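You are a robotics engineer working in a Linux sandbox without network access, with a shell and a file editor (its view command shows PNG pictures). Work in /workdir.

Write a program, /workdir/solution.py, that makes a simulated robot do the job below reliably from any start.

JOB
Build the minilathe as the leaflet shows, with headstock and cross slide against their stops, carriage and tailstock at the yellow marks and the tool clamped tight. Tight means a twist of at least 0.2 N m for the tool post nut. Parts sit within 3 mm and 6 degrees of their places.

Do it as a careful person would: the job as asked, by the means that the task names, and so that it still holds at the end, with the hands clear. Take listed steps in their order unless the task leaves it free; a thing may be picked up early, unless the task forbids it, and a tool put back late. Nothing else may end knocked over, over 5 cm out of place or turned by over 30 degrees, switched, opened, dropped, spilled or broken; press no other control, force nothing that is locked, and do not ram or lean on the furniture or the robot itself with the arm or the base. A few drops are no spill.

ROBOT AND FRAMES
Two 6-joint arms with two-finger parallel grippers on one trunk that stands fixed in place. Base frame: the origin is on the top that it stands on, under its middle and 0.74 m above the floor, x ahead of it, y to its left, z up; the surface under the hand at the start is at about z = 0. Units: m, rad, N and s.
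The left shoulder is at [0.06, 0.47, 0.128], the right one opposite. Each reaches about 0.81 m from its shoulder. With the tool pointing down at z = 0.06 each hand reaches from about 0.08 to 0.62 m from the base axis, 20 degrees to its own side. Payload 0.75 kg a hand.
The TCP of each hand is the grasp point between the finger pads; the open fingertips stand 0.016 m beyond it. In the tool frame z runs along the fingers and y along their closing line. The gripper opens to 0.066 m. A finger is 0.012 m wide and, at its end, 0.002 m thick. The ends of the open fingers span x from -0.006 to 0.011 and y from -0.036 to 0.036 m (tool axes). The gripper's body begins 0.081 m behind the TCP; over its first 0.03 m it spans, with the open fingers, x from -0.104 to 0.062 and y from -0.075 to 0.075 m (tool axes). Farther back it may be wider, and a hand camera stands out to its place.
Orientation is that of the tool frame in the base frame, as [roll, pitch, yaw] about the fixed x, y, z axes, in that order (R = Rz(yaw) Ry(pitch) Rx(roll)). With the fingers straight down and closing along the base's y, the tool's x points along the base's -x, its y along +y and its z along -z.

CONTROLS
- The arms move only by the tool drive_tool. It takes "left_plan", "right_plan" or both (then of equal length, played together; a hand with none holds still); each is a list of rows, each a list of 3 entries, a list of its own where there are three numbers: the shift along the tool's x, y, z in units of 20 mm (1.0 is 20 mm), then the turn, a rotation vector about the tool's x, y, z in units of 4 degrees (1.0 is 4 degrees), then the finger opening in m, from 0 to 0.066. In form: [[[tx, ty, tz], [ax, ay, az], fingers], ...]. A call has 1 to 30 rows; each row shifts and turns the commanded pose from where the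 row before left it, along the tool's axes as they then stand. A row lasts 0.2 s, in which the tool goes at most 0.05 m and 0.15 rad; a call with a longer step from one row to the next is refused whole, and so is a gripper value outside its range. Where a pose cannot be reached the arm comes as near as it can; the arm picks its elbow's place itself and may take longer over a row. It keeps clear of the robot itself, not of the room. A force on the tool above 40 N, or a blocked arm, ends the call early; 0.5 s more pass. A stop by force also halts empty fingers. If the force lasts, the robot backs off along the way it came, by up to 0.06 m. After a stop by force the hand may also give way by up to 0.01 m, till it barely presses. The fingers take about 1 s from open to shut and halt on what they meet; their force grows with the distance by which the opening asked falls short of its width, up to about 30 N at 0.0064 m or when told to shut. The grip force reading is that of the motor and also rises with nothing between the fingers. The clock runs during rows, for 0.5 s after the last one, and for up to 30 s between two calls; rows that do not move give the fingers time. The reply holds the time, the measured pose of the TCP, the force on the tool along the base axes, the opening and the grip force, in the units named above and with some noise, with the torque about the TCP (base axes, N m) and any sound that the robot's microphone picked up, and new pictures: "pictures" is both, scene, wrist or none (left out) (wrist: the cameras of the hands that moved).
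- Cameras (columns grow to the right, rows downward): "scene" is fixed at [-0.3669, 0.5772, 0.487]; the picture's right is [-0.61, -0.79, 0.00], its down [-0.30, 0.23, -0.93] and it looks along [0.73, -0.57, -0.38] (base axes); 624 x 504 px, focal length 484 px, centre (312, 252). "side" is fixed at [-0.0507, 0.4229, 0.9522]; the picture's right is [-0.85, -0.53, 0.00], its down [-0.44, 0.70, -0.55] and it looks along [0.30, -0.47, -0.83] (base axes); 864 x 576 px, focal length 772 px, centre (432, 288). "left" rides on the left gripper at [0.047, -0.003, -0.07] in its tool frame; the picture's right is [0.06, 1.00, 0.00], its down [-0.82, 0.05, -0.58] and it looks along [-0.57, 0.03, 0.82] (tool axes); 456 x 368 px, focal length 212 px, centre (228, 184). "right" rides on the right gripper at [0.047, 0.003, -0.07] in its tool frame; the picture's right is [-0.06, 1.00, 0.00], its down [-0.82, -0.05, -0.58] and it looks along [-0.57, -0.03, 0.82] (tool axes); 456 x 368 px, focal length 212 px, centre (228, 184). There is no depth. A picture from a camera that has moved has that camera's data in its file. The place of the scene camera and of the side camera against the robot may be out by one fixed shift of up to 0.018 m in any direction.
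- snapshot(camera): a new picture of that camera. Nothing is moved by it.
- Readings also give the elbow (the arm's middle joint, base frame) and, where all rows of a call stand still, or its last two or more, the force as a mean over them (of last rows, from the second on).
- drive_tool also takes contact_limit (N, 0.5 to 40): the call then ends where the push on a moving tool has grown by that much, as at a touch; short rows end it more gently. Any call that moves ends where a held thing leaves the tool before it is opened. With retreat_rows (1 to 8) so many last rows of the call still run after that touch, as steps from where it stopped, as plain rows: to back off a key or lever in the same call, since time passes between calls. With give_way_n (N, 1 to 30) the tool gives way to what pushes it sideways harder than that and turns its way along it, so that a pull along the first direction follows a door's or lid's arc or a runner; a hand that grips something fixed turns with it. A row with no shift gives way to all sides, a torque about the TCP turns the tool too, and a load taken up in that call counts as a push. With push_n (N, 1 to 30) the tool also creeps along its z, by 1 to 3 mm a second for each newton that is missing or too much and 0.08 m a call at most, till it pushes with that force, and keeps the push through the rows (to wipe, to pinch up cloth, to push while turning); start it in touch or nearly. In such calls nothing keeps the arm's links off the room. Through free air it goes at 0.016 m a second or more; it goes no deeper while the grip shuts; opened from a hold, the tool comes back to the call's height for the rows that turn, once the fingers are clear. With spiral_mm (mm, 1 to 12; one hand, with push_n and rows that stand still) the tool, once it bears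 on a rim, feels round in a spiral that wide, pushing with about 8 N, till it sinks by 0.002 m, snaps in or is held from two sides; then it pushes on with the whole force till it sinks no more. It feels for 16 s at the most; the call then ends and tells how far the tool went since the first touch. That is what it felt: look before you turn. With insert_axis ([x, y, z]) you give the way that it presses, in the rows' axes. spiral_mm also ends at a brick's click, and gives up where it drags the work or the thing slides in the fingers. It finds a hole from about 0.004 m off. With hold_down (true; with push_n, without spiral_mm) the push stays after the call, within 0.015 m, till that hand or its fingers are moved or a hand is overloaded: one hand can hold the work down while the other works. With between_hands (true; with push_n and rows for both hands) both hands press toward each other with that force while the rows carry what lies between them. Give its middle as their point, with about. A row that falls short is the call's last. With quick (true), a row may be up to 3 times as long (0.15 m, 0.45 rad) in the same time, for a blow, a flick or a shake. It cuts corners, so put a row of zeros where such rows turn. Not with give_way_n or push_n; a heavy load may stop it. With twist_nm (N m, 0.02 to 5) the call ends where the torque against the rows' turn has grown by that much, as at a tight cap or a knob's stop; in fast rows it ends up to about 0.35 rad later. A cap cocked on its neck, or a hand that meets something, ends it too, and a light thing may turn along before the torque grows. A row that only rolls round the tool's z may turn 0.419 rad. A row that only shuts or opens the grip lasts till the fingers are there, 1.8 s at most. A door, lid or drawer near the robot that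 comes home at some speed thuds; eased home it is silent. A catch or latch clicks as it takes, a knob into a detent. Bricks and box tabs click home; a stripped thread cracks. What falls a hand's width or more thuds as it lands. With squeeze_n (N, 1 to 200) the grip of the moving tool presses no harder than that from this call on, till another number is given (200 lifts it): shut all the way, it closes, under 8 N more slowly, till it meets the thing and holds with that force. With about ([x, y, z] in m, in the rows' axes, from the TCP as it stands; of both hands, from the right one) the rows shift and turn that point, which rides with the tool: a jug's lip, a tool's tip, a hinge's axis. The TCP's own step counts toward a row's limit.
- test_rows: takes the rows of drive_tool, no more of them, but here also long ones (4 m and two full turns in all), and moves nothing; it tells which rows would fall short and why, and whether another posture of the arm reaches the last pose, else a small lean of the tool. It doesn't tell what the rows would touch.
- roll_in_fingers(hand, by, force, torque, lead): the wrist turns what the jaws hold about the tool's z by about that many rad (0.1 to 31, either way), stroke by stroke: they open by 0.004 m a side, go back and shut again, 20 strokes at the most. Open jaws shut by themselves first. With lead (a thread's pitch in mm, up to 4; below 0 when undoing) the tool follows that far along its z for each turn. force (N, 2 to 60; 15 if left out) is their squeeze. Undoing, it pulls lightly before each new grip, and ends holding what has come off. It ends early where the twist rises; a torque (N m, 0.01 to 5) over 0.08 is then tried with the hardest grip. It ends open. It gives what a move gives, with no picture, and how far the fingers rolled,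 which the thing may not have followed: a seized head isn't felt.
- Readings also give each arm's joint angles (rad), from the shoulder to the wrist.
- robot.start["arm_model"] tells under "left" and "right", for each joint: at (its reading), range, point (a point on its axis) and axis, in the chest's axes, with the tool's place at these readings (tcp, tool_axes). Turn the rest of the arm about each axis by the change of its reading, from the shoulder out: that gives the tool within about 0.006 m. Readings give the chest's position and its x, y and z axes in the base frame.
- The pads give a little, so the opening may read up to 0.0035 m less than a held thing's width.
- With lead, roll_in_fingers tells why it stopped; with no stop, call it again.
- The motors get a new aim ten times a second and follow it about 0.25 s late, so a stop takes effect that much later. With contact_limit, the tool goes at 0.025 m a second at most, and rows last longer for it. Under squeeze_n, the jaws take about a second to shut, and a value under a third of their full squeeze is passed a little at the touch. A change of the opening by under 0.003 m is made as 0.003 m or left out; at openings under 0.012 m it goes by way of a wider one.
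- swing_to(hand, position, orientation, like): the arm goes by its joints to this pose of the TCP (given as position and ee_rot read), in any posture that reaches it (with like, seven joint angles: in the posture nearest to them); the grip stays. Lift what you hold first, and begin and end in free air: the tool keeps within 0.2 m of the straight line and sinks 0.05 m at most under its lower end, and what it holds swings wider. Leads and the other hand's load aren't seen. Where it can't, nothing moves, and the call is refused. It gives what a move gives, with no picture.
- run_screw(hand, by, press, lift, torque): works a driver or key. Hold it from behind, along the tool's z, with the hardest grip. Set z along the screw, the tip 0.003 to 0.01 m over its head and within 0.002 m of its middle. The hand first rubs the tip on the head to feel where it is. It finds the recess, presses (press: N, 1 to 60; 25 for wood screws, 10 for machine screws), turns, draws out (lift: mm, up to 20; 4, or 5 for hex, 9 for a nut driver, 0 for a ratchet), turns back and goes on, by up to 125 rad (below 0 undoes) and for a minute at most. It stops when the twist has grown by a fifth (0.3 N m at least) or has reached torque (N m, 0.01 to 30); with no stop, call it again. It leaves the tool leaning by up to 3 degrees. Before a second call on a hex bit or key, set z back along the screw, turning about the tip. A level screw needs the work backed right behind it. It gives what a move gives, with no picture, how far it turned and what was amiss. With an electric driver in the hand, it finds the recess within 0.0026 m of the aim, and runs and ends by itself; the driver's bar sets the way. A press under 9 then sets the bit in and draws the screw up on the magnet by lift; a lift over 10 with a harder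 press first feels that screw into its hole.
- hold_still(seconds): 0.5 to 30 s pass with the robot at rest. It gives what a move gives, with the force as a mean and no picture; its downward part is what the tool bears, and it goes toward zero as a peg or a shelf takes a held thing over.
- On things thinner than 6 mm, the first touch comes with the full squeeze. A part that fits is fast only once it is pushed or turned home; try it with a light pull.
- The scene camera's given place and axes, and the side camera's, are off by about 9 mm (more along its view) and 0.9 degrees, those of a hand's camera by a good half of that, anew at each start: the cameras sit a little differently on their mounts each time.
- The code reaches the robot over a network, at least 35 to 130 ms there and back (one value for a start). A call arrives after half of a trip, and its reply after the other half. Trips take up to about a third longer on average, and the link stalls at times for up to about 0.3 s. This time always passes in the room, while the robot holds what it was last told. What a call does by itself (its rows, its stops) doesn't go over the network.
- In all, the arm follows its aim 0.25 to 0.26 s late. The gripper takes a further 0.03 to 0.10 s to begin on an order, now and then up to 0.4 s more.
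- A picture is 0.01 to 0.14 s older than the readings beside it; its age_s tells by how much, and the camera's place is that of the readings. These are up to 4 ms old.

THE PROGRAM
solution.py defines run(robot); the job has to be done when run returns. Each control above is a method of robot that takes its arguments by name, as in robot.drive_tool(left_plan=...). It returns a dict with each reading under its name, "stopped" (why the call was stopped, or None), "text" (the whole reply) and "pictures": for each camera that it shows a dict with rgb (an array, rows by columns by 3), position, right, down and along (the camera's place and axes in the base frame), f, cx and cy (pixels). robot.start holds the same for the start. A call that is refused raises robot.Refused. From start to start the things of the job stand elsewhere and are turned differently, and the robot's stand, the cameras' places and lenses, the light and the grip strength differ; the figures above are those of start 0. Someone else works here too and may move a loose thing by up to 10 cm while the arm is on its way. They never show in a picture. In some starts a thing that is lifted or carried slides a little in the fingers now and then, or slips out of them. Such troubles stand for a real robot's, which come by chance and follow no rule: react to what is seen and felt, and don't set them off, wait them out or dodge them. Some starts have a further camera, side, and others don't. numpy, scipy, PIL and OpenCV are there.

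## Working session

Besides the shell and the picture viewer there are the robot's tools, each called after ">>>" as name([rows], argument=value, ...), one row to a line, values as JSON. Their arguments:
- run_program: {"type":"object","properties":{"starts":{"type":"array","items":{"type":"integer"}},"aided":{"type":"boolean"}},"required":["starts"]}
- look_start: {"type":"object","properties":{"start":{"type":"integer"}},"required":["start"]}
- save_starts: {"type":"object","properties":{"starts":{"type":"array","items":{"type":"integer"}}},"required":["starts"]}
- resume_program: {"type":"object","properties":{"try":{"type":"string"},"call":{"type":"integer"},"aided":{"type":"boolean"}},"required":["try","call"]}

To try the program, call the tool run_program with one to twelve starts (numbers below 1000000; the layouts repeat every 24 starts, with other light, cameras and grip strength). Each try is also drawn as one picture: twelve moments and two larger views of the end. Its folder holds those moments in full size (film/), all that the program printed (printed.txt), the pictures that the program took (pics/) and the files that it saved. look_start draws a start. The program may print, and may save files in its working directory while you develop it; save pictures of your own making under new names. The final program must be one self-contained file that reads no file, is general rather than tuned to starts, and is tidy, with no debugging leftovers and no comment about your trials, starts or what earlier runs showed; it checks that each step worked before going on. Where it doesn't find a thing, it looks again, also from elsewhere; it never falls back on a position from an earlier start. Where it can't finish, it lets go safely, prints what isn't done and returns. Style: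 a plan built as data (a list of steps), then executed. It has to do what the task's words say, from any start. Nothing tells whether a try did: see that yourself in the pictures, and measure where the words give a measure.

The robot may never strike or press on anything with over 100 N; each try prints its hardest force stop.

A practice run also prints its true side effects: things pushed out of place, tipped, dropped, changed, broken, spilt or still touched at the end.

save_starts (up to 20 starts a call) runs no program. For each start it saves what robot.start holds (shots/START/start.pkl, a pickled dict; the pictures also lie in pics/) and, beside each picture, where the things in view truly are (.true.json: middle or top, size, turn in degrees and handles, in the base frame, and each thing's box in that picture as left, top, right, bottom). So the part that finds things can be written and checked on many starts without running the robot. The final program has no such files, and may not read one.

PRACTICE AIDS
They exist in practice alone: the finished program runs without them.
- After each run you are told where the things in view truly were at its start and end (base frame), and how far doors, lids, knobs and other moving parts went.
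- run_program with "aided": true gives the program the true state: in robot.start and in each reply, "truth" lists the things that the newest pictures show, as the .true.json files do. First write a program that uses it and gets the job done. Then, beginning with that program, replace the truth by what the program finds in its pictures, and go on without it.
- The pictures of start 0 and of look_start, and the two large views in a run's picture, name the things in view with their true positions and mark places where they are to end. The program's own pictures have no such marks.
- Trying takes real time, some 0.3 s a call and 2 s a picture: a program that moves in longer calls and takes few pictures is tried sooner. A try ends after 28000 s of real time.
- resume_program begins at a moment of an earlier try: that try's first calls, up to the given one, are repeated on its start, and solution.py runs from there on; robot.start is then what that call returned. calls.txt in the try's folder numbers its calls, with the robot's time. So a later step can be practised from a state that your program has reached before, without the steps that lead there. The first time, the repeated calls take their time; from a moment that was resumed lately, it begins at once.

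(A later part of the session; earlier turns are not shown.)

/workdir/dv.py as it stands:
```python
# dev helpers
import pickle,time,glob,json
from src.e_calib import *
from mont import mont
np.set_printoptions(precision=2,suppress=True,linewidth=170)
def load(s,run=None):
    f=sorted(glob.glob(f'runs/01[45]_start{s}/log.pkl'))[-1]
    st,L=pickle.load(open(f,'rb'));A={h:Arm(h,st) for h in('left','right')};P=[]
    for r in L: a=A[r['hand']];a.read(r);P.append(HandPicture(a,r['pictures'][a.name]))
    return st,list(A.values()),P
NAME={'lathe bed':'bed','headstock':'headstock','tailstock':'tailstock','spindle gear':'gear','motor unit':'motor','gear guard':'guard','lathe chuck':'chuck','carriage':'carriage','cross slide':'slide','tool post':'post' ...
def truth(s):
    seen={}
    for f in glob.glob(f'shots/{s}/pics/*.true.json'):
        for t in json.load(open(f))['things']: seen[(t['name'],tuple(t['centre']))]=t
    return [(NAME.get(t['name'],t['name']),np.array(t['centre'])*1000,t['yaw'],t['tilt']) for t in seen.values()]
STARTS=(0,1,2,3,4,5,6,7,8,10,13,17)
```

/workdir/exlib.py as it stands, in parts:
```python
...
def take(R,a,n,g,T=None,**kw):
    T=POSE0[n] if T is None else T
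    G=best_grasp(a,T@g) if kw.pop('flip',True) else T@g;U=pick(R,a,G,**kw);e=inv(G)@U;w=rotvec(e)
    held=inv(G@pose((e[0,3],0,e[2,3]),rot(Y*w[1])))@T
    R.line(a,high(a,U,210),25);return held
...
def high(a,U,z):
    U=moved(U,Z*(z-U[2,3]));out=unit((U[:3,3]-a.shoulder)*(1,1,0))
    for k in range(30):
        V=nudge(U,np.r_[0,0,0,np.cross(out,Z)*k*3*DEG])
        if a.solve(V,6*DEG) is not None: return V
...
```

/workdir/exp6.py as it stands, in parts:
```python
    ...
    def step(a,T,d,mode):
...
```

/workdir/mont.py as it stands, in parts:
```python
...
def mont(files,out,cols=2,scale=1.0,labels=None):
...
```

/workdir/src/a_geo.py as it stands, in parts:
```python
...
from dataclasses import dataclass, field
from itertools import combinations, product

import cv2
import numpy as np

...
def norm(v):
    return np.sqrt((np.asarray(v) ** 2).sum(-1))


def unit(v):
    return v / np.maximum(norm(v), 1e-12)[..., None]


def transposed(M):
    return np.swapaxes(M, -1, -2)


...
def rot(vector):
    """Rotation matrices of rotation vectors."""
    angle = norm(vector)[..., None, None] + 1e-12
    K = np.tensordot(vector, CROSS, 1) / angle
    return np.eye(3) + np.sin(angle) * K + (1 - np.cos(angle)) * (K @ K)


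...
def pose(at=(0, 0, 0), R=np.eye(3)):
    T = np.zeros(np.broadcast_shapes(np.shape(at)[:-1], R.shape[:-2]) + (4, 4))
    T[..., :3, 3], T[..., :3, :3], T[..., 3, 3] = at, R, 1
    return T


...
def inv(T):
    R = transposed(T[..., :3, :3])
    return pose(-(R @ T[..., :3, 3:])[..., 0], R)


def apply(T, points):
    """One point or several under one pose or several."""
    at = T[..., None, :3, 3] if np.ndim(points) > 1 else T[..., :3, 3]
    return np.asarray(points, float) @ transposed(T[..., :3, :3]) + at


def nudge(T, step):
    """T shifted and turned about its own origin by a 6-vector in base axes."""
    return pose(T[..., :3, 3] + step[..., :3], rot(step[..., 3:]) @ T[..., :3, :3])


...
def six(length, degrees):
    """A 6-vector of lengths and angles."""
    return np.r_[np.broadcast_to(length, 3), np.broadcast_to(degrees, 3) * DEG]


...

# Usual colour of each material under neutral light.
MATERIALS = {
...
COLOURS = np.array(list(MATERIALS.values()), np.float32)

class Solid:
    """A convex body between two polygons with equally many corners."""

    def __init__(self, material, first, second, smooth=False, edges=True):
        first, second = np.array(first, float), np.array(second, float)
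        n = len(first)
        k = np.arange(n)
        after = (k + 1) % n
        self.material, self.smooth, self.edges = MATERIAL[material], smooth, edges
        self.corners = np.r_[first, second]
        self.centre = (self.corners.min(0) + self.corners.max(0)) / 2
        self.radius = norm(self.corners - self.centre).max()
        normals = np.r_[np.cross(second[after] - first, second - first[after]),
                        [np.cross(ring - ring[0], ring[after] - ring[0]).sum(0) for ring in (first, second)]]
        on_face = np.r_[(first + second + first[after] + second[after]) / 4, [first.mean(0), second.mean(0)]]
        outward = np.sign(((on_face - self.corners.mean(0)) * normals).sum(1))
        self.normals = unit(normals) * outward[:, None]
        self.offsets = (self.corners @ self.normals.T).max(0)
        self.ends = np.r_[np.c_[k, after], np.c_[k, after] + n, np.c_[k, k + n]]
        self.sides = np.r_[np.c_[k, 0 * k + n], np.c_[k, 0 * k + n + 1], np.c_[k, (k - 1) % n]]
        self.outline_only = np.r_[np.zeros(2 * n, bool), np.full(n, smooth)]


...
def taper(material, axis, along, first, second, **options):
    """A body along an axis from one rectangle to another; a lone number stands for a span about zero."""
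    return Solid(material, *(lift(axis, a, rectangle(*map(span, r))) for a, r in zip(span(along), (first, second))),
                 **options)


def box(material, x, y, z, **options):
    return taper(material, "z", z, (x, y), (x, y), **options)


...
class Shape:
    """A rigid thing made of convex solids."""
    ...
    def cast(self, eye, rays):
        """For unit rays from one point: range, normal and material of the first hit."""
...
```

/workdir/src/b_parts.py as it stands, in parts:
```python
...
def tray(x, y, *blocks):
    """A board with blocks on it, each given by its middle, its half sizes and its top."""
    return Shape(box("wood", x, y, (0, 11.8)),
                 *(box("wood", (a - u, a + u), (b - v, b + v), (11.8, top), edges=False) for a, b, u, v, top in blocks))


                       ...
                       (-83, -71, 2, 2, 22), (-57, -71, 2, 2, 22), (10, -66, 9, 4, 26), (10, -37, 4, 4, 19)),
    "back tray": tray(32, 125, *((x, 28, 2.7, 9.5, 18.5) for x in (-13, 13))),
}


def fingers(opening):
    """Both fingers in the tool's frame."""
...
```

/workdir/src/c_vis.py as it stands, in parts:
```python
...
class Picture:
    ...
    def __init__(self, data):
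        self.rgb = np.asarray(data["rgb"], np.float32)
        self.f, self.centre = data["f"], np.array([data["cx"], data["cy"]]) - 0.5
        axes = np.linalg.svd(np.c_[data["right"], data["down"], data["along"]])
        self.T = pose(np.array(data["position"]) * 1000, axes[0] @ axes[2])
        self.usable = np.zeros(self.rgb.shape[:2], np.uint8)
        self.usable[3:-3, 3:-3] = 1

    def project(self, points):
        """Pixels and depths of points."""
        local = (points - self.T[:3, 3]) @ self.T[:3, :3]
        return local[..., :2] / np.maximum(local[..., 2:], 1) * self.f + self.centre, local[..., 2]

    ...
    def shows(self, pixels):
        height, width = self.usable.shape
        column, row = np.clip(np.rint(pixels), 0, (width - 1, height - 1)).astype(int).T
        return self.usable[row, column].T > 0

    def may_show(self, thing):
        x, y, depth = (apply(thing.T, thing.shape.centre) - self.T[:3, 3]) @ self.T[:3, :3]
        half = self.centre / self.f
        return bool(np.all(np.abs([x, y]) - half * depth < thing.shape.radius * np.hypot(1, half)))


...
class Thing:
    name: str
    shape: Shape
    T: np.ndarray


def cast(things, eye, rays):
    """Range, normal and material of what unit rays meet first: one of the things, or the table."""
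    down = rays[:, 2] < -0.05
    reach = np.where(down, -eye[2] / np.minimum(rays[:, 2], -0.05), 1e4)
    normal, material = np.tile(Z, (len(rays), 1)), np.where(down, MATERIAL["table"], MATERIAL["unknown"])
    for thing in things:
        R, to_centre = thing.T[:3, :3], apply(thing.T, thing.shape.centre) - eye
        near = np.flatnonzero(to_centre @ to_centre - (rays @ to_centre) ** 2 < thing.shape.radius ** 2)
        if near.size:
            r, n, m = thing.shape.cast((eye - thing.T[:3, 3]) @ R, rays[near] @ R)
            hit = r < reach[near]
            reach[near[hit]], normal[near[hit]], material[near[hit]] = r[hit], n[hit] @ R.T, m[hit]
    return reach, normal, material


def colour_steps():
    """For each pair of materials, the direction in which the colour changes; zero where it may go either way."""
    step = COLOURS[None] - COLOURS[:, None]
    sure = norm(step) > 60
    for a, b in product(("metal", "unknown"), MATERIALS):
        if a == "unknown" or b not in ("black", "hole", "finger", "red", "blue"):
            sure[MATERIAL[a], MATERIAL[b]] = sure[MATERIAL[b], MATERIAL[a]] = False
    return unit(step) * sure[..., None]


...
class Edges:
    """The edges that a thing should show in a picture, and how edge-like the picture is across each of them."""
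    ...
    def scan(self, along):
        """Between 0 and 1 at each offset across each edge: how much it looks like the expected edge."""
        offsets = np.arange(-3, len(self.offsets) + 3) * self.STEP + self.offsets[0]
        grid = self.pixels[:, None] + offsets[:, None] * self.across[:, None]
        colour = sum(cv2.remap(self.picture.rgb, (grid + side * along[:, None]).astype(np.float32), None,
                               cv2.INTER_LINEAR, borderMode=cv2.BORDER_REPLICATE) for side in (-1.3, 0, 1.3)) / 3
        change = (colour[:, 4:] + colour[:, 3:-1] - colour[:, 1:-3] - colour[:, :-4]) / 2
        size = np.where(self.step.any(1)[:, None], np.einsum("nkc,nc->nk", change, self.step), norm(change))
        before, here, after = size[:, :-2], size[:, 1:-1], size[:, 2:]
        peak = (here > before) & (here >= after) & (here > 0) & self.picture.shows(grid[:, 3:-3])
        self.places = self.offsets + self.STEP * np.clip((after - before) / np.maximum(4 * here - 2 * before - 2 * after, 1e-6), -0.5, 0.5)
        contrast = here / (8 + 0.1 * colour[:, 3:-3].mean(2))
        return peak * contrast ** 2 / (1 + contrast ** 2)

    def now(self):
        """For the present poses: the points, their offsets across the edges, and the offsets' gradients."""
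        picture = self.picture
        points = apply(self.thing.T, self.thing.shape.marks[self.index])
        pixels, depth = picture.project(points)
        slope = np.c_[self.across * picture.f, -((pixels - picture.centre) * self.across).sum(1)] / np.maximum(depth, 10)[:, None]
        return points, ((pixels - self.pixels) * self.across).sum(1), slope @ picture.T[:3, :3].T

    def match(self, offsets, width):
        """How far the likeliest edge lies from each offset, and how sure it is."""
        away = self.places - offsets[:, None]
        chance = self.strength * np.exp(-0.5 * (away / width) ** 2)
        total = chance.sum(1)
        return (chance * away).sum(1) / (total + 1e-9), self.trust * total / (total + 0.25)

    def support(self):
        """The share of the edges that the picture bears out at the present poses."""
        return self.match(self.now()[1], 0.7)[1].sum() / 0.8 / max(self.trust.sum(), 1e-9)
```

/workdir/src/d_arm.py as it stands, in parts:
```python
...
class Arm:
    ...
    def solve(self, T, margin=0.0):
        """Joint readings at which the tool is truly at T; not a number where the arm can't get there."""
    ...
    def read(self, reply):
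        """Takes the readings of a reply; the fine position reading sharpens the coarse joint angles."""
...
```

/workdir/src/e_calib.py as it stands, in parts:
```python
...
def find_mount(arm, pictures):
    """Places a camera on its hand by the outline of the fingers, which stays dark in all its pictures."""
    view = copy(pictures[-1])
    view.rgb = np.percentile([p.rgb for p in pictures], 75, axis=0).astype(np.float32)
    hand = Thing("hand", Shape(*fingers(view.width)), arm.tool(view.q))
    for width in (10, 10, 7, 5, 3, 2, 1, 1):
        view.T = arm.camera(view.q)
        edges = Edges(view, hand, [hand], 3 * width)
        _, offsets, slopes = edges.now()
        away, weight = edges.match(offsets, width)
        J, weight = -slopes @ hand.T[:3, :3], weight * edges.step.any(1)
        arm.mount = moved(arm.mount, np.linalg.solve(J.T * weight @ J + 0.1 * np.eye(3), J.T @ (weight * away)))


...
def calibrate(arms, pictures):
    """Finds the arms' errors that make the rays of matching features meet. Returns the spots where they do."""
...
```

View /workdir/v/a.png

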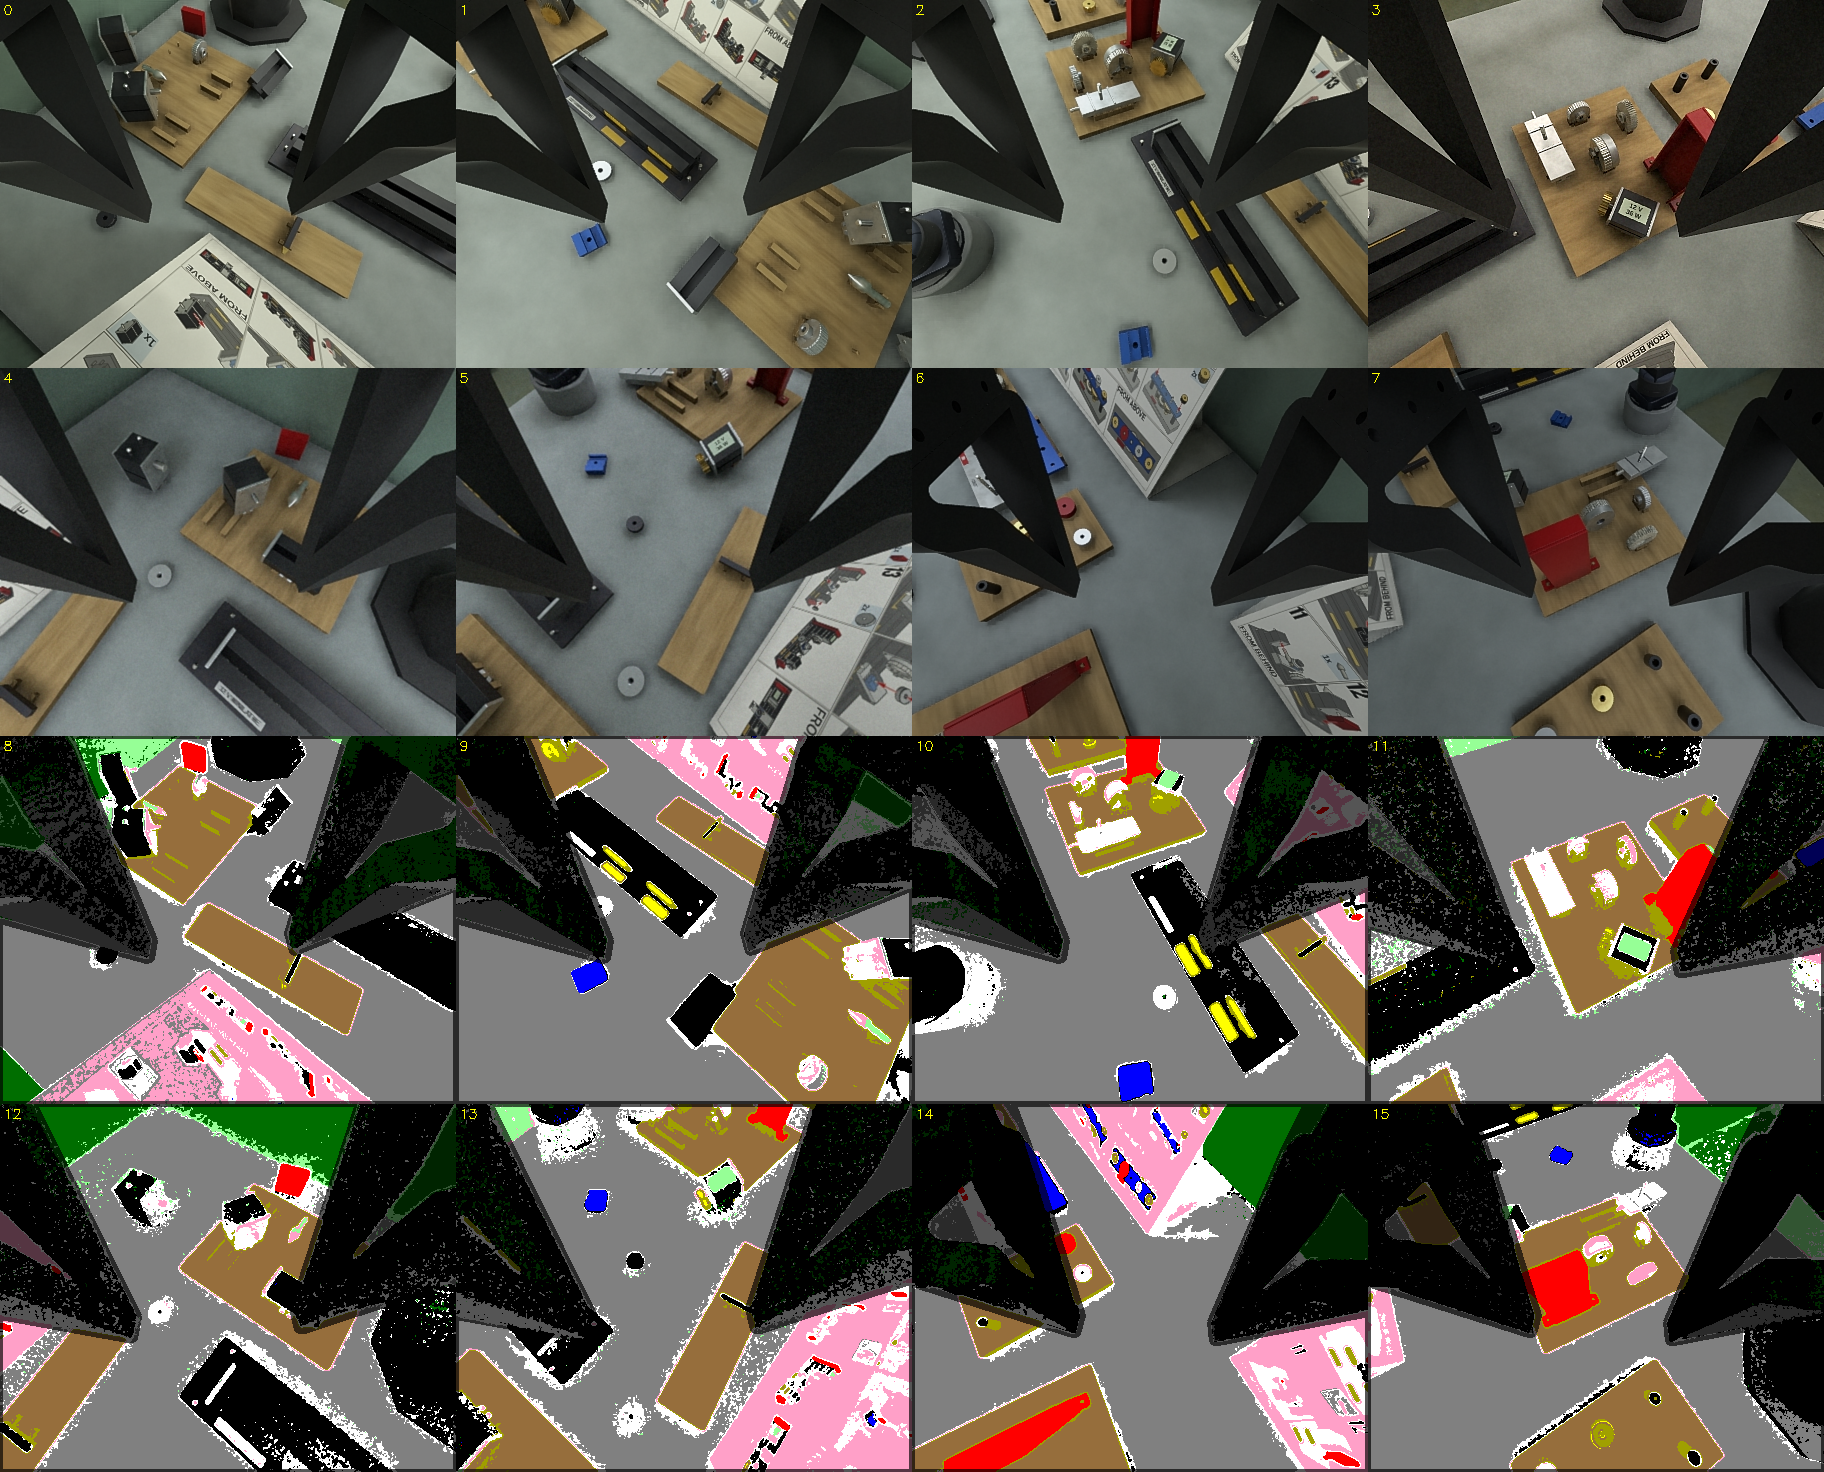

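```bash
cd /workdir && python3 - <<'EOF'
s=open('src/a_geo.py').read()
i=s.index('# Usual colour');j=s.index('class Solid')
s=s[:i]+'''# For each material: its usual colour; the mean and spread of its brightness, redness and blueness against the
# table's; and how often it lies outside the large smooth areas of a picture.
MATERIALS = {
    "unknown": ((120, 120, 120), (0, 0, 0), (1, 2, 2), 0.5),
    "table": ((135, 135, 135), (-0.12, 0, 0), (0.33, 0.18, 0.18), 0.12),
    "wall": ((85, 115, 90), (-0.5, -1.1, -1.0), (0.45, 0.3, 0.3), 0.3),
    "paper": ((190, 185, 170), (0.15, 0.35, -0.6), (0.4, 0.22, 0.28), 0.8),
    "finger": ((30, 30, 30), (-1.4, 0, 0), (0.5, 0.4, 0.4), 0.5),
    "wood": ((150, 112, 68), (-0.3, 1.5, -2.0), (0.4, 0.14, 0.17), 0.4),
    "metal": ((150, 150, 150), (-0.1, 0.25, -0.35), (0.45, 0.4, 0.5), 0.9),
    "black": ((42, 42, 46), (-1.1, 0.3, 0.25), (0.5, 0.35, 0.5), 0.85),
    "hole": ((15, 15, 15), (-1.8, 0.2, 0), (0.6, 0.6, 0.6), 0.9),
    "red": ((140, 22, 26), (-1.1, 3.3, -0.2), (0.5, 0.45, 0.7), 0.7),
    "blue": ((28, 68, 150), (-0.55, -2.1, 2.45), (0.45, 0.5, 0.35), 0.8),
    "yellow": ((200, 155, 35), (-0.35, 1.5, -2.9), (0.35, 0.2, 0.4), 0.9),
    "brass": ((160, 125, 45), (-0.6, 1.45, -2.6), (0.5, 0.4, 0.4), 0.9),
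    "label": ((195, 205, 185), (0.2, -0.3, -0.55), (0.4, 0.35, 0.4), 0.9),
}
MATERIAL = {name: index for index, name in enumerate(MATERIALS)}


'''+s[j:]
s=s.replace("from itertools","from functools import cache, cached_property\nfrom itertools")
open('src/a_geo.py','w').write(s)
s=open('src/c_vis.py').read()
s=s.replace('np.asarray(data["rgb"], np.float32)','np.ascontiguousarray(data["rgb"], np.uint8)')
s=s.replace("    step = COLOURS[None] - COLOURS[:, None]\n","    colours = np.array([colour for colour, *_ in MATERIALS.values()], np.float32)\n    step = colours[None] - colours[:, None]\n")
s=s.replace("""cv2.INTER_LINEAR, borderMode=cv2.BORDER_REPLICATE) for side in (-1.3, 0, 1.3)) / 3""","""cv2.INTER_LINEAR, borderMode=cv2.BORDER_REPLICATE) / np.float32(3) for side in (-1.3, 0, 1.3))""")
s=s.replace('''    name: str
    shape: Shape
    T: np.ndarray
''','''    """A shape with its pose in the frame of whatever carries it."""
    name: str
    shape: Shape
    local: np.ndarray
    carrier: "Thing" = None

    @property
    def T(self):
        return self.carrier.T @ self.local if self.carrier else self.local

    @property
    def middle(self):
        return apply(self.T, self.shape.centre)
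''')
s=s.replace("(apply(thing.T, thing.shape.centre) - self.T[:3, 3])","(thing.middle - self.T[:3, 3])")
s=s.replace("""        R, to_centre = thing.T[:3, :3], apply(thing.T, thing.shape.centre) - eye
""","""        T = thing.T
        R, to_centre = T[:3, :3], apply(T, thing.shape.centre) - eye
""").replace("(eye - thing.T[:3, 3]) @ R","(eye - T[:3, 3]) @ R")
s=s.replace('''    def support(self):''','''    def equations(self, width):
        """Points on the edges, the gradients of their offsets, how far these are off, and their weights."""
        points, offsets, slopes = self.now()
        away, weights = self.match(offsets, width)
        return points, slopes, away, weights / (0.3 + width) ** 2 / np.hypot(1, weights.sum() / 50)

    def support(self):''')
s+='''

def gradients(T, points, slopes):
    """How offsets with these slopes at these points change as a frame shifts and turns along its own axes."""
    return np.c_[slopes @ T[:3, :3], np.cross(points - T[:3, 3], slopes) @ T[:3, :3]]


def stepped(T, step):
    """T shifted and turned along its own axes."""
    return T @ pose(step[..., :3], rot(step[..., 3:]))


def fit(thing, pictures, others, widths, spread=six(6, 12)):
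    """Moves a loose thing onto its edges in several pictures. Returns the edges."""
    start, total = thing.local, np.zeros(6)
    for width in widths:
        found = [Edges(p, thing, others + [thing], np.ceil(2.5 * width + 1)) for p in pictures]
        found = [edges for edges in found if len(edges) > 3]
        for _ in range(2):
            H, b = np.diag(spread ** -2.0), -total / spread ** 2
            for edges in found:
                points, slopes, away, weights = edges.equations(width)
                J = gradients(thing.T, points, slopes)
                H, b = H + J.T * weights @ J, b + J.T @ (weights * away)
            total += np.linalg.solve(H, b)
            thing.local = stepped(start, total)
    return found
'''
open('src/c_vis.py','w').write(s)
s=open('src/e_calib.py').read()
s=s.replace("axis=0).astype(np.float32)","axis=0).astype(np.uint8)")
open('src/e_calib.py','w').write(s)
s=open('src/b_parts.py').read()
s=s.replace('''    "back tray": tray(32, 125, *((x, 28, 2.7, 9.5, 18.5) for x in (-13, 13))),
''','''    "back tray": tray(32, 125, *((x, 28, 2.7, 9.5, 18.5) for x in (-13, 13))),
    "leaflet": Shape(taper("paper", "z", (0, 287), ((0, 3), 216), ((128, 131), 216))),
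    "side wall": Shape(box("wall", 300, (-30, 0), (0, 160))),
    "back wall": Shape(box("wall", (0, 30), 350, (0, 160))),
''')
open('src/b_parts.py','w').write(s)
EOF
cat > src/f_find.py <<'EOF'
from src.e_calib import *  # dev


# ---------------------------------------------------------------- finding shapes by their colours

LOOK_LOW, LOOK_STEP, LOOK_LEVELS = np.array([-3.2, -4, -4.4]), 0.16, (29, 56, 52)
OUTSIDE = len(MATERIALS)
RANDOM = np.random.default_rng(0)


def look_table():
    """Log likelihood of each kind of pixel under each material, and lastly under the best of the parts' materials."""
    looks = np.moveaxis(np.indices(LOOK_LEVELS), 0, -1).reshape(-1, 3) * LOOK_STEP + LOOK_LOW
    rows = [np.add.outer(np.log([1 - busy, busy]),
                         -np.log(spread).sum() - 3 * np.log1p((((looks - mean) / spread) ** 2).sum(1) / 3)).ravel()
            for _, mean, spread, busy in MATERIALS.values()]
    return np.maximum(np.array(rows + [np.max(rows[MATERIAL["metal"]:], 0)], np.float32), -4)


LOOKS = look_table()


def table_colour(pictures):
    """The commonest tint in the pictures, which is the table's."""
    pixels = np.concatenate([p.rgb[p.usable > 0][::7] for p in pictures]) + 1.0
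    tints = np.log(pixels[:, ::2] / pixels[:, 1:2])
    tint = np.median(tints, 0)
    for _ in range(5):
        near = norm(tints - tint) < 0.06
        tint = tints[near].mean(0)
    return np.median(pixels[near], 0).astype(np.float32)


def pixel_kinds(picture):
    """For each pixel, its column in LOOKS."""
    light = np.log(cv2.GaussianBlur(picture.rgb / picture.arm.white, (0, 0), 0.65) + 0.04)
    red, green, blue = cv2.split(light)
    grey = (red + green + blue) / 3
    looks = (grey, np.arcsinh(10 * (red - green)), np.arcsinh(10 * (blue - green)))
    levels = [np.rint((look - low) / LOOK_STEP).astype(np.int32) for look, low in zip(looks, LOOK_LOW)]
    soft = cv2.GaussianBlur(light, (0, 0), 0.5)
    slope = np.sqrt((cv2.Sobel(soft, -1, 1, 0) ** 2 + cv2.Sobel(soft, -1, 0, 1) ** 2).mean(2)) / 8
    smooth = slope < 0.016 + 0.004 * np.exp(-grey)
    _, areas, stats, _ = cv2.connectedComponentsWithStats(smooth.astype(np.uint8), connectivity=4)
    large = (stats[:, 4] > (55 * picture.f / picture.T[2, 3]) ** 2)[areas] & smooth
    busy = cv2.dilate(large.astype(np.uint8), np.ones((3, 3))) == 0
    return np.ravel_multi_index([busy, *levels], (2, *LOOK_LEVELS), mode="clip").astype(np.int32)


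def even_points(count):
    """Points in the unit square of which any first few are evenly spread."""
    return (0.5 + np.outer(np.arange(count), (0.7548776662, 0.5698402910))) % 1


def sphere_points(count):
    height, angle = 1 - (2 * np.arange(count) + 1) / count, np.arange(count) * 2.399963
    return np.c_[np.sqrt(1 - height ** 2)[:, None] * np.c_[np.cos(angle), np.sin(angle)], height]


VIEWS = sphere_points(120)


@cache
def templates(shape, count=256):
    """For each of VIEWS: points spread over what is seen of a shape and round it, their materials, and their area."""
    rim, distance = np.clip(0.3 * shape.radius, 5, 16), 300 + 3 * shape.radius
    points, materials, areas = [], [], []
    for view in VIEWS:
        axes = np.linalg.svd(view[None])[2][1:]
        flat = (shape.corners - shape.centre) @ axes.T
        low, size = 1.1 * flat.min(0) - rim, 1.1 * np.ptp(flat, axis=0) + 2 * rim
        places = low + size * even_points(2 * count)
        eye, rays = shape.centre + distance * view, unit(places @ axes - distance * view)
        reach, _, material = shape.cast(eye, rays)
        hit = np.isfinite(reach)
        if not hit.any():
            reach[0], hit[0] = distance, True
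        apart, nearest = cKDTree(places[hit]).query(places)
        used = np.flatnonzero(hit | ((apart > 0.4 * rim) & (apart < 1.2 * rim)))
        chosen = np.resize(used, count)
        points.append(eye + rays[chosen] * reach[hit][nearest[chosen], None])
        materials.append(np.where(hit, material, OUTSIDE)[chosen])
        areas.append(size.prod() * len(used) / len(places))
    return np.array(points, np.float32), np.array(materials), np.array(areas)


class Search:
    """Looks in pictures for what the known things leave unexplained."""

    def __init__(self, pictures, known):
        self.pictures, self.known = pictures, []
        self.kinds = np.array([pixel_kinds(p) for p in pictures])
        self.explained = LOOKS[[MATERIAL["table"], MATERIAL["unknown"]]].max(0)[self.kinds]
        self.depth = np.array([p.usable * np.float32(1e4) for p in pictures])
        self.cameras = np.array([p.T for p in pictures])
        self.lenses = np.array([np.r_[np.c_[p.f * np.eye(2), p.centre + 0.5], [Z]] @ inv(p.T)[:3] for p in pictures])
        for thing in known:
            self.explain(thing)

    def explain(self, thing):
        self.known.append(thing)
        for n, picture in enumerate(self.pictures):
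            pixels, depth = picture.project(apply(thing.T, thing.shape.corners))
            limit = self.kinds.shape[:0:-1]
            (left, top), (right, bottom) = np.clip([pixels.min(0) - 3, pixels.max(0) + 4], 0, limit).astype(int) // 2 * 2
            if right == left or bottom == top or depth.max() < 0:
                continue
            window = np.s_[n, top:bottom, left:right]
            grid = np.dstack(np.meshgrid(np.arange(left, right, 2), np.arange(top, bottom, 2))) + 0.5
            rays, T = picture.rays(grid.reshape(-1, 2)), inv(thing.T)
            reach, _, material = thing.shape.cast(apply(T, picture.T[:3, 3]), rays @ T[:3, :3].T)
            depth, material = (a.reshape(grid.shape[:2]).repeat(2, 0).repeat(2, 1) for a in (reach * (rays @ picture.T[:3, 2]), material))
            front = depth < self.depth[window]
            self.depth[window][front], self.explained[window][front] = depth[front], -3
            for m in np.unique(material[front]):
                near = cv2.dilate((front & (material == m)).astype(np.uint8), np.ones((4, 4))) > 0
                likelihood = 9 if m == MATERIAL["unknown"] else LOOKS[m][self.kinds[window][near]]
                self.explained[window][near] = np.maximum(self.explained[window][near], likelihood)

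    def gains(self, view, image, materials):
        """By how much materials at points, given as homogeneous pixels, would explain a picture better; and if it shows them."""
        height, width = self.kinds.shape[1:]
        depth = np.maximum(image[..., 2], 1)
        at = (np.clip(image[..., 1] / depth, 0, height - 1).astype(np.int32) * width
              + np.clip(image[..., 0] / depth, 0, width - 1).astype(np.int32))
        shown = (depth < self.depth[view].take(at) + 8) & (depth > 20)
        gain = LOOKS.take(materials * LOOKS.shape[1] + self.kinds[view].take(at)) - self.explained[view].take(at)
        return np.clip(gain, -2.5, 2.5) * shown, shown

    def views_of(self, spot, count):
        """The numbers of the pictures that show a spot best."""
        around = np.c_[spot + 25 * VIEWS[::10], np.ones(12)]
        worth = [self.gains(n, around @ lens.T, 0)[1].mean() ** 2 / max(lens[2] @ np.r_[spot, 1], 1) for n, lens in enumerate(self.lenses)]
        return [n for n in np.argsort(worth)[::-1][:count] if worth[n] > 0]

    def score(self, shape, poses, views, count=64):
        """How much better a shape at each of the poses would explain the pictures, in pixels."""
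        points, materials, areas = templates(shape)
        total, centres = np.zeros(len(poses)), apply(poses, shape.centre)
        for view in views:
            toward = ((self.cameras[view, :3, 3] - centres)[:, None] @ poses[:, :3, :3])[:, 0]
            side = (toward @ VIEWS.T).argmax(1)
            lens = (self.lenses[view] @ poses).astype(np.float32)
            material = materials[side, :count]
            gain = self.gains(view, points[side, :count] @ transposed(lens[..., :3]) + lens[:, None, :, 3], material)[0]
            gain = np.where(material == OUTSIDE, -0.6 * np.maximum(gain, 0), gain)
            total += gain.mean(1) * areas[side] * (self.pictures[view].f / norm(toward)) ** 2
        return total

    def climb(self, shape, poses, views, spread, kept=8, rounds=12, brood=20):
        """Improves the best few different poses by trial and error. Returns them, best first, and their scores."""
        def rate(trials, count):
            lowest = (trials[:, 2, :3] @ shape.corners[::3].T).min(1) + trials[:, 2, 3]
            score = self.score(shape, trials, views, count)
            return score - np.abs(score) * (np.maximum(-2 - lowest, 0) + np.maximum(lowest - 26, 0)) / 20

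        poses = distinct(shape, poses[np.argsort(-rate(poses, 32))[:40 * kept]], kept) @ pose(shape.centre)
        weights = np.log(brood / 4 + 0.5) - np.log(np.arange(1, brood // 4 + 1))
        for size in np.geomspace(1, 0.15, rounds):
            steps = RANDOM.normal(size=(len(poses), brood // 2, 6)) * spread * size
            steps = np.concatenate([steps, -steps], 1)
            scores = rate(nudge(poses[:, None], steps).reshape(-1, 4, 4) @ pose(-shape.centre), 64).reshape(-1, brood)
            best = np.take_along_axis(steps, np.argsort(-scores)[:, :len(weights), None], 1)
            poses = nudge(poses, weights @ best / weights.sum())
        poses = poses @ pose(-shape.centre)
        scores = rate(poses, 256)
        return poses[np.argsort(-scores)], np.sort(scores)[::-1]

    def spots(self, low, high, count):
        """The places between two corners where the pictures agree that something unexplained lies."""
        grid = np.stack(np.meshgrid(np.arange(low[0], high[0], 5), np.arange(low[1], high[1], 5), (7, 19, 33), [1]), -1)[..., 0, :]
        total, seen = np.sum([self.gains(n, (grid @ lens.T).astype(np.float32), OUTSIDE) for n, lens in enumerate(self.lenses)], 0)
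        heat = cv2.GaussianBlur(total / (seen + 1.5), (0, 0), 1.0)
        top = heat.max(2)
        rows, columns = np.nonzero((top == cv2.dilate(top, np.ones((9, 9)))) & (top > 0.05))
        best = np.argsort(-top[rows, columns])[:count]
        rows, columns = rows[best], columns[best]
        return grid[rows, columns, heat[rows, columns].argmax(1), :3].astype(float)

    def polish(self, name, shape, T, views, widths=(2, 1.2, 0.8), spread=six(5, 10)):
        """A thing fitted to its edges from a pose, and the evidence for it."""
        thing = Thing(name, shape, T)
        near = [t for t in self.known if norm(t.middle - thing.middle) < t.shape.radius + shape.radius + 60]
        found = fit(thing, [self.pictures[n] for n in views], near, widths, spread)
        edges = sum(e.trust.sum() * (e.support() - 0.45) for e in found)
        return thing, self.score(shape, thing.T[None], views, 256)[0] / 10 + 3 * edges


def distinct(shape, poses, count, apart=0.35):
    """The first few poses that differ from one another."""
    probes = apply(poses, shape.centre + shape.radius * np.r_[np.eye(3), -np.eye(3)])
    chosen, free = [], np.ones(len(poses), bool)
    while free.any() and len(chosen) < count:
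        chosen.append(free.argmax())
        free &= norm(probes - probes[chosen[-1]]).mean(1) > apart * shape.radius
    return poses[chosen]
EOF
sed -i 's/^import numpy as np/import numpy as np\nfrom scipy.optimize import linear_sum_assignment\nfrom scipy.spatial import cKDTree/' src/a_geo.py
sed -i 's/from src.e_calib import/from src.f_find import/' dv.py
cat >> dv.py <<'EOF'
def draw(p,things,S=2,c=None,half=None):
    im=cv2.resize((255*(p.rgb[...,::-1]/255)**0.65).astype(np.uint8),None,fx=S,fy=S,interpolation=cv2.INTER_CUBIC)
    vis=[t for t in things if p.may_show(t)]
    for t in vis:
        e=Edges(p,t,vis,3,spacing=2)
        if not len(e): continue
        d,w=e.match(e.now()[1],0.7)
        for u,ww in zip(e.pixels,w/e.trust): cv2.circle(im,tuple(np.rint((u+0.5)*S-0.5).astype(int).tolist()),int(S>2),(0,255,0) if ww>0.35 else (255,0,255),-1)
    if c is not None:
        u,d=p.project(np.array(c,float));u=((u+.5)*S).astype(int);h=int(half*p.f/d*S);M=np.array([[1,0,h-u[0]],[0,1,h-u[1]]],float);im=cv2.warpAffine(im,M,(2*h,2*h))
    return im[::-1,::-1].copy()
def ortho(P,z=8,S=.8):
    g=np.dstack(np.meshgrid(np.arange(520,-720,-1/S),np.arange(800,-60,-1/S)))[...,::-1];pts=np.dstack([g,np.full(g.shape[:2],z)]).reshape(-1,3);acc=W=0
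    for p in P:
        u,d=p.project(pts);w=(p.shows(u)*(d>0)*np.abs(unit(p.T[:3,3]-pts)[:,2])**16).reshape(g.shape[:2])[...,None]
        acc=acc+w*cv2.remap(p.rgb,u.reshape(g.shape).astype('f4'),None,cv2.INTER_LINEAR)/p.arm.white*130;W=W+w
    return np.clip(acc/(W+1e-30),0,255).astype('u1')[...,::-1].copy(),lambda q:np.rint(np.stack([(520-q[...,1])*S,(800-q[...,0])*S],-1)).astype('i4')
def outline(im,to,things,col=(0,255,255)):
    for t in things:
        for s in t.shape.solids: cv2.polylines(im,[cv2.convexHull(to(apply(t.T,s.corners)))],True,col)
def prepared(s):
    import os
    f=f'/tmp/prep{s}.pkl'
    if not os.path.exists(f):
        st,A,P=load(s);sp=calibrate(A,P)
        for a in A: a.white=table_colour([p for p in P if p.arm is a])
        pickle.dump((A,P,sp),open(f,'wb'))
    return pickle.load(open(f,'rb'))
EOF
cat > t24.py <<'EOF'
from dv import *
out=[]
for s in(1,4,13,17):
    A,P,sp=prepared(s);im,to=ortho(P)
    for q in sp[sp[:,2]>40]: cv2.circle(im,to(q).tolist(),1,(0,int(max(0,255-q[2])),255),-1)
    for x in range(0,800,100):
        for y in range(-700,600,100): cv2.drawMarker(im,to(np.array([x,y])).tolist(),(255,0,0),0,5)
    out.append(im)
mont(out,'v/a.png',2)
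EOF
OMP_NUM_THREADS=1 python3 t24.py
```

```text
(no output)
```

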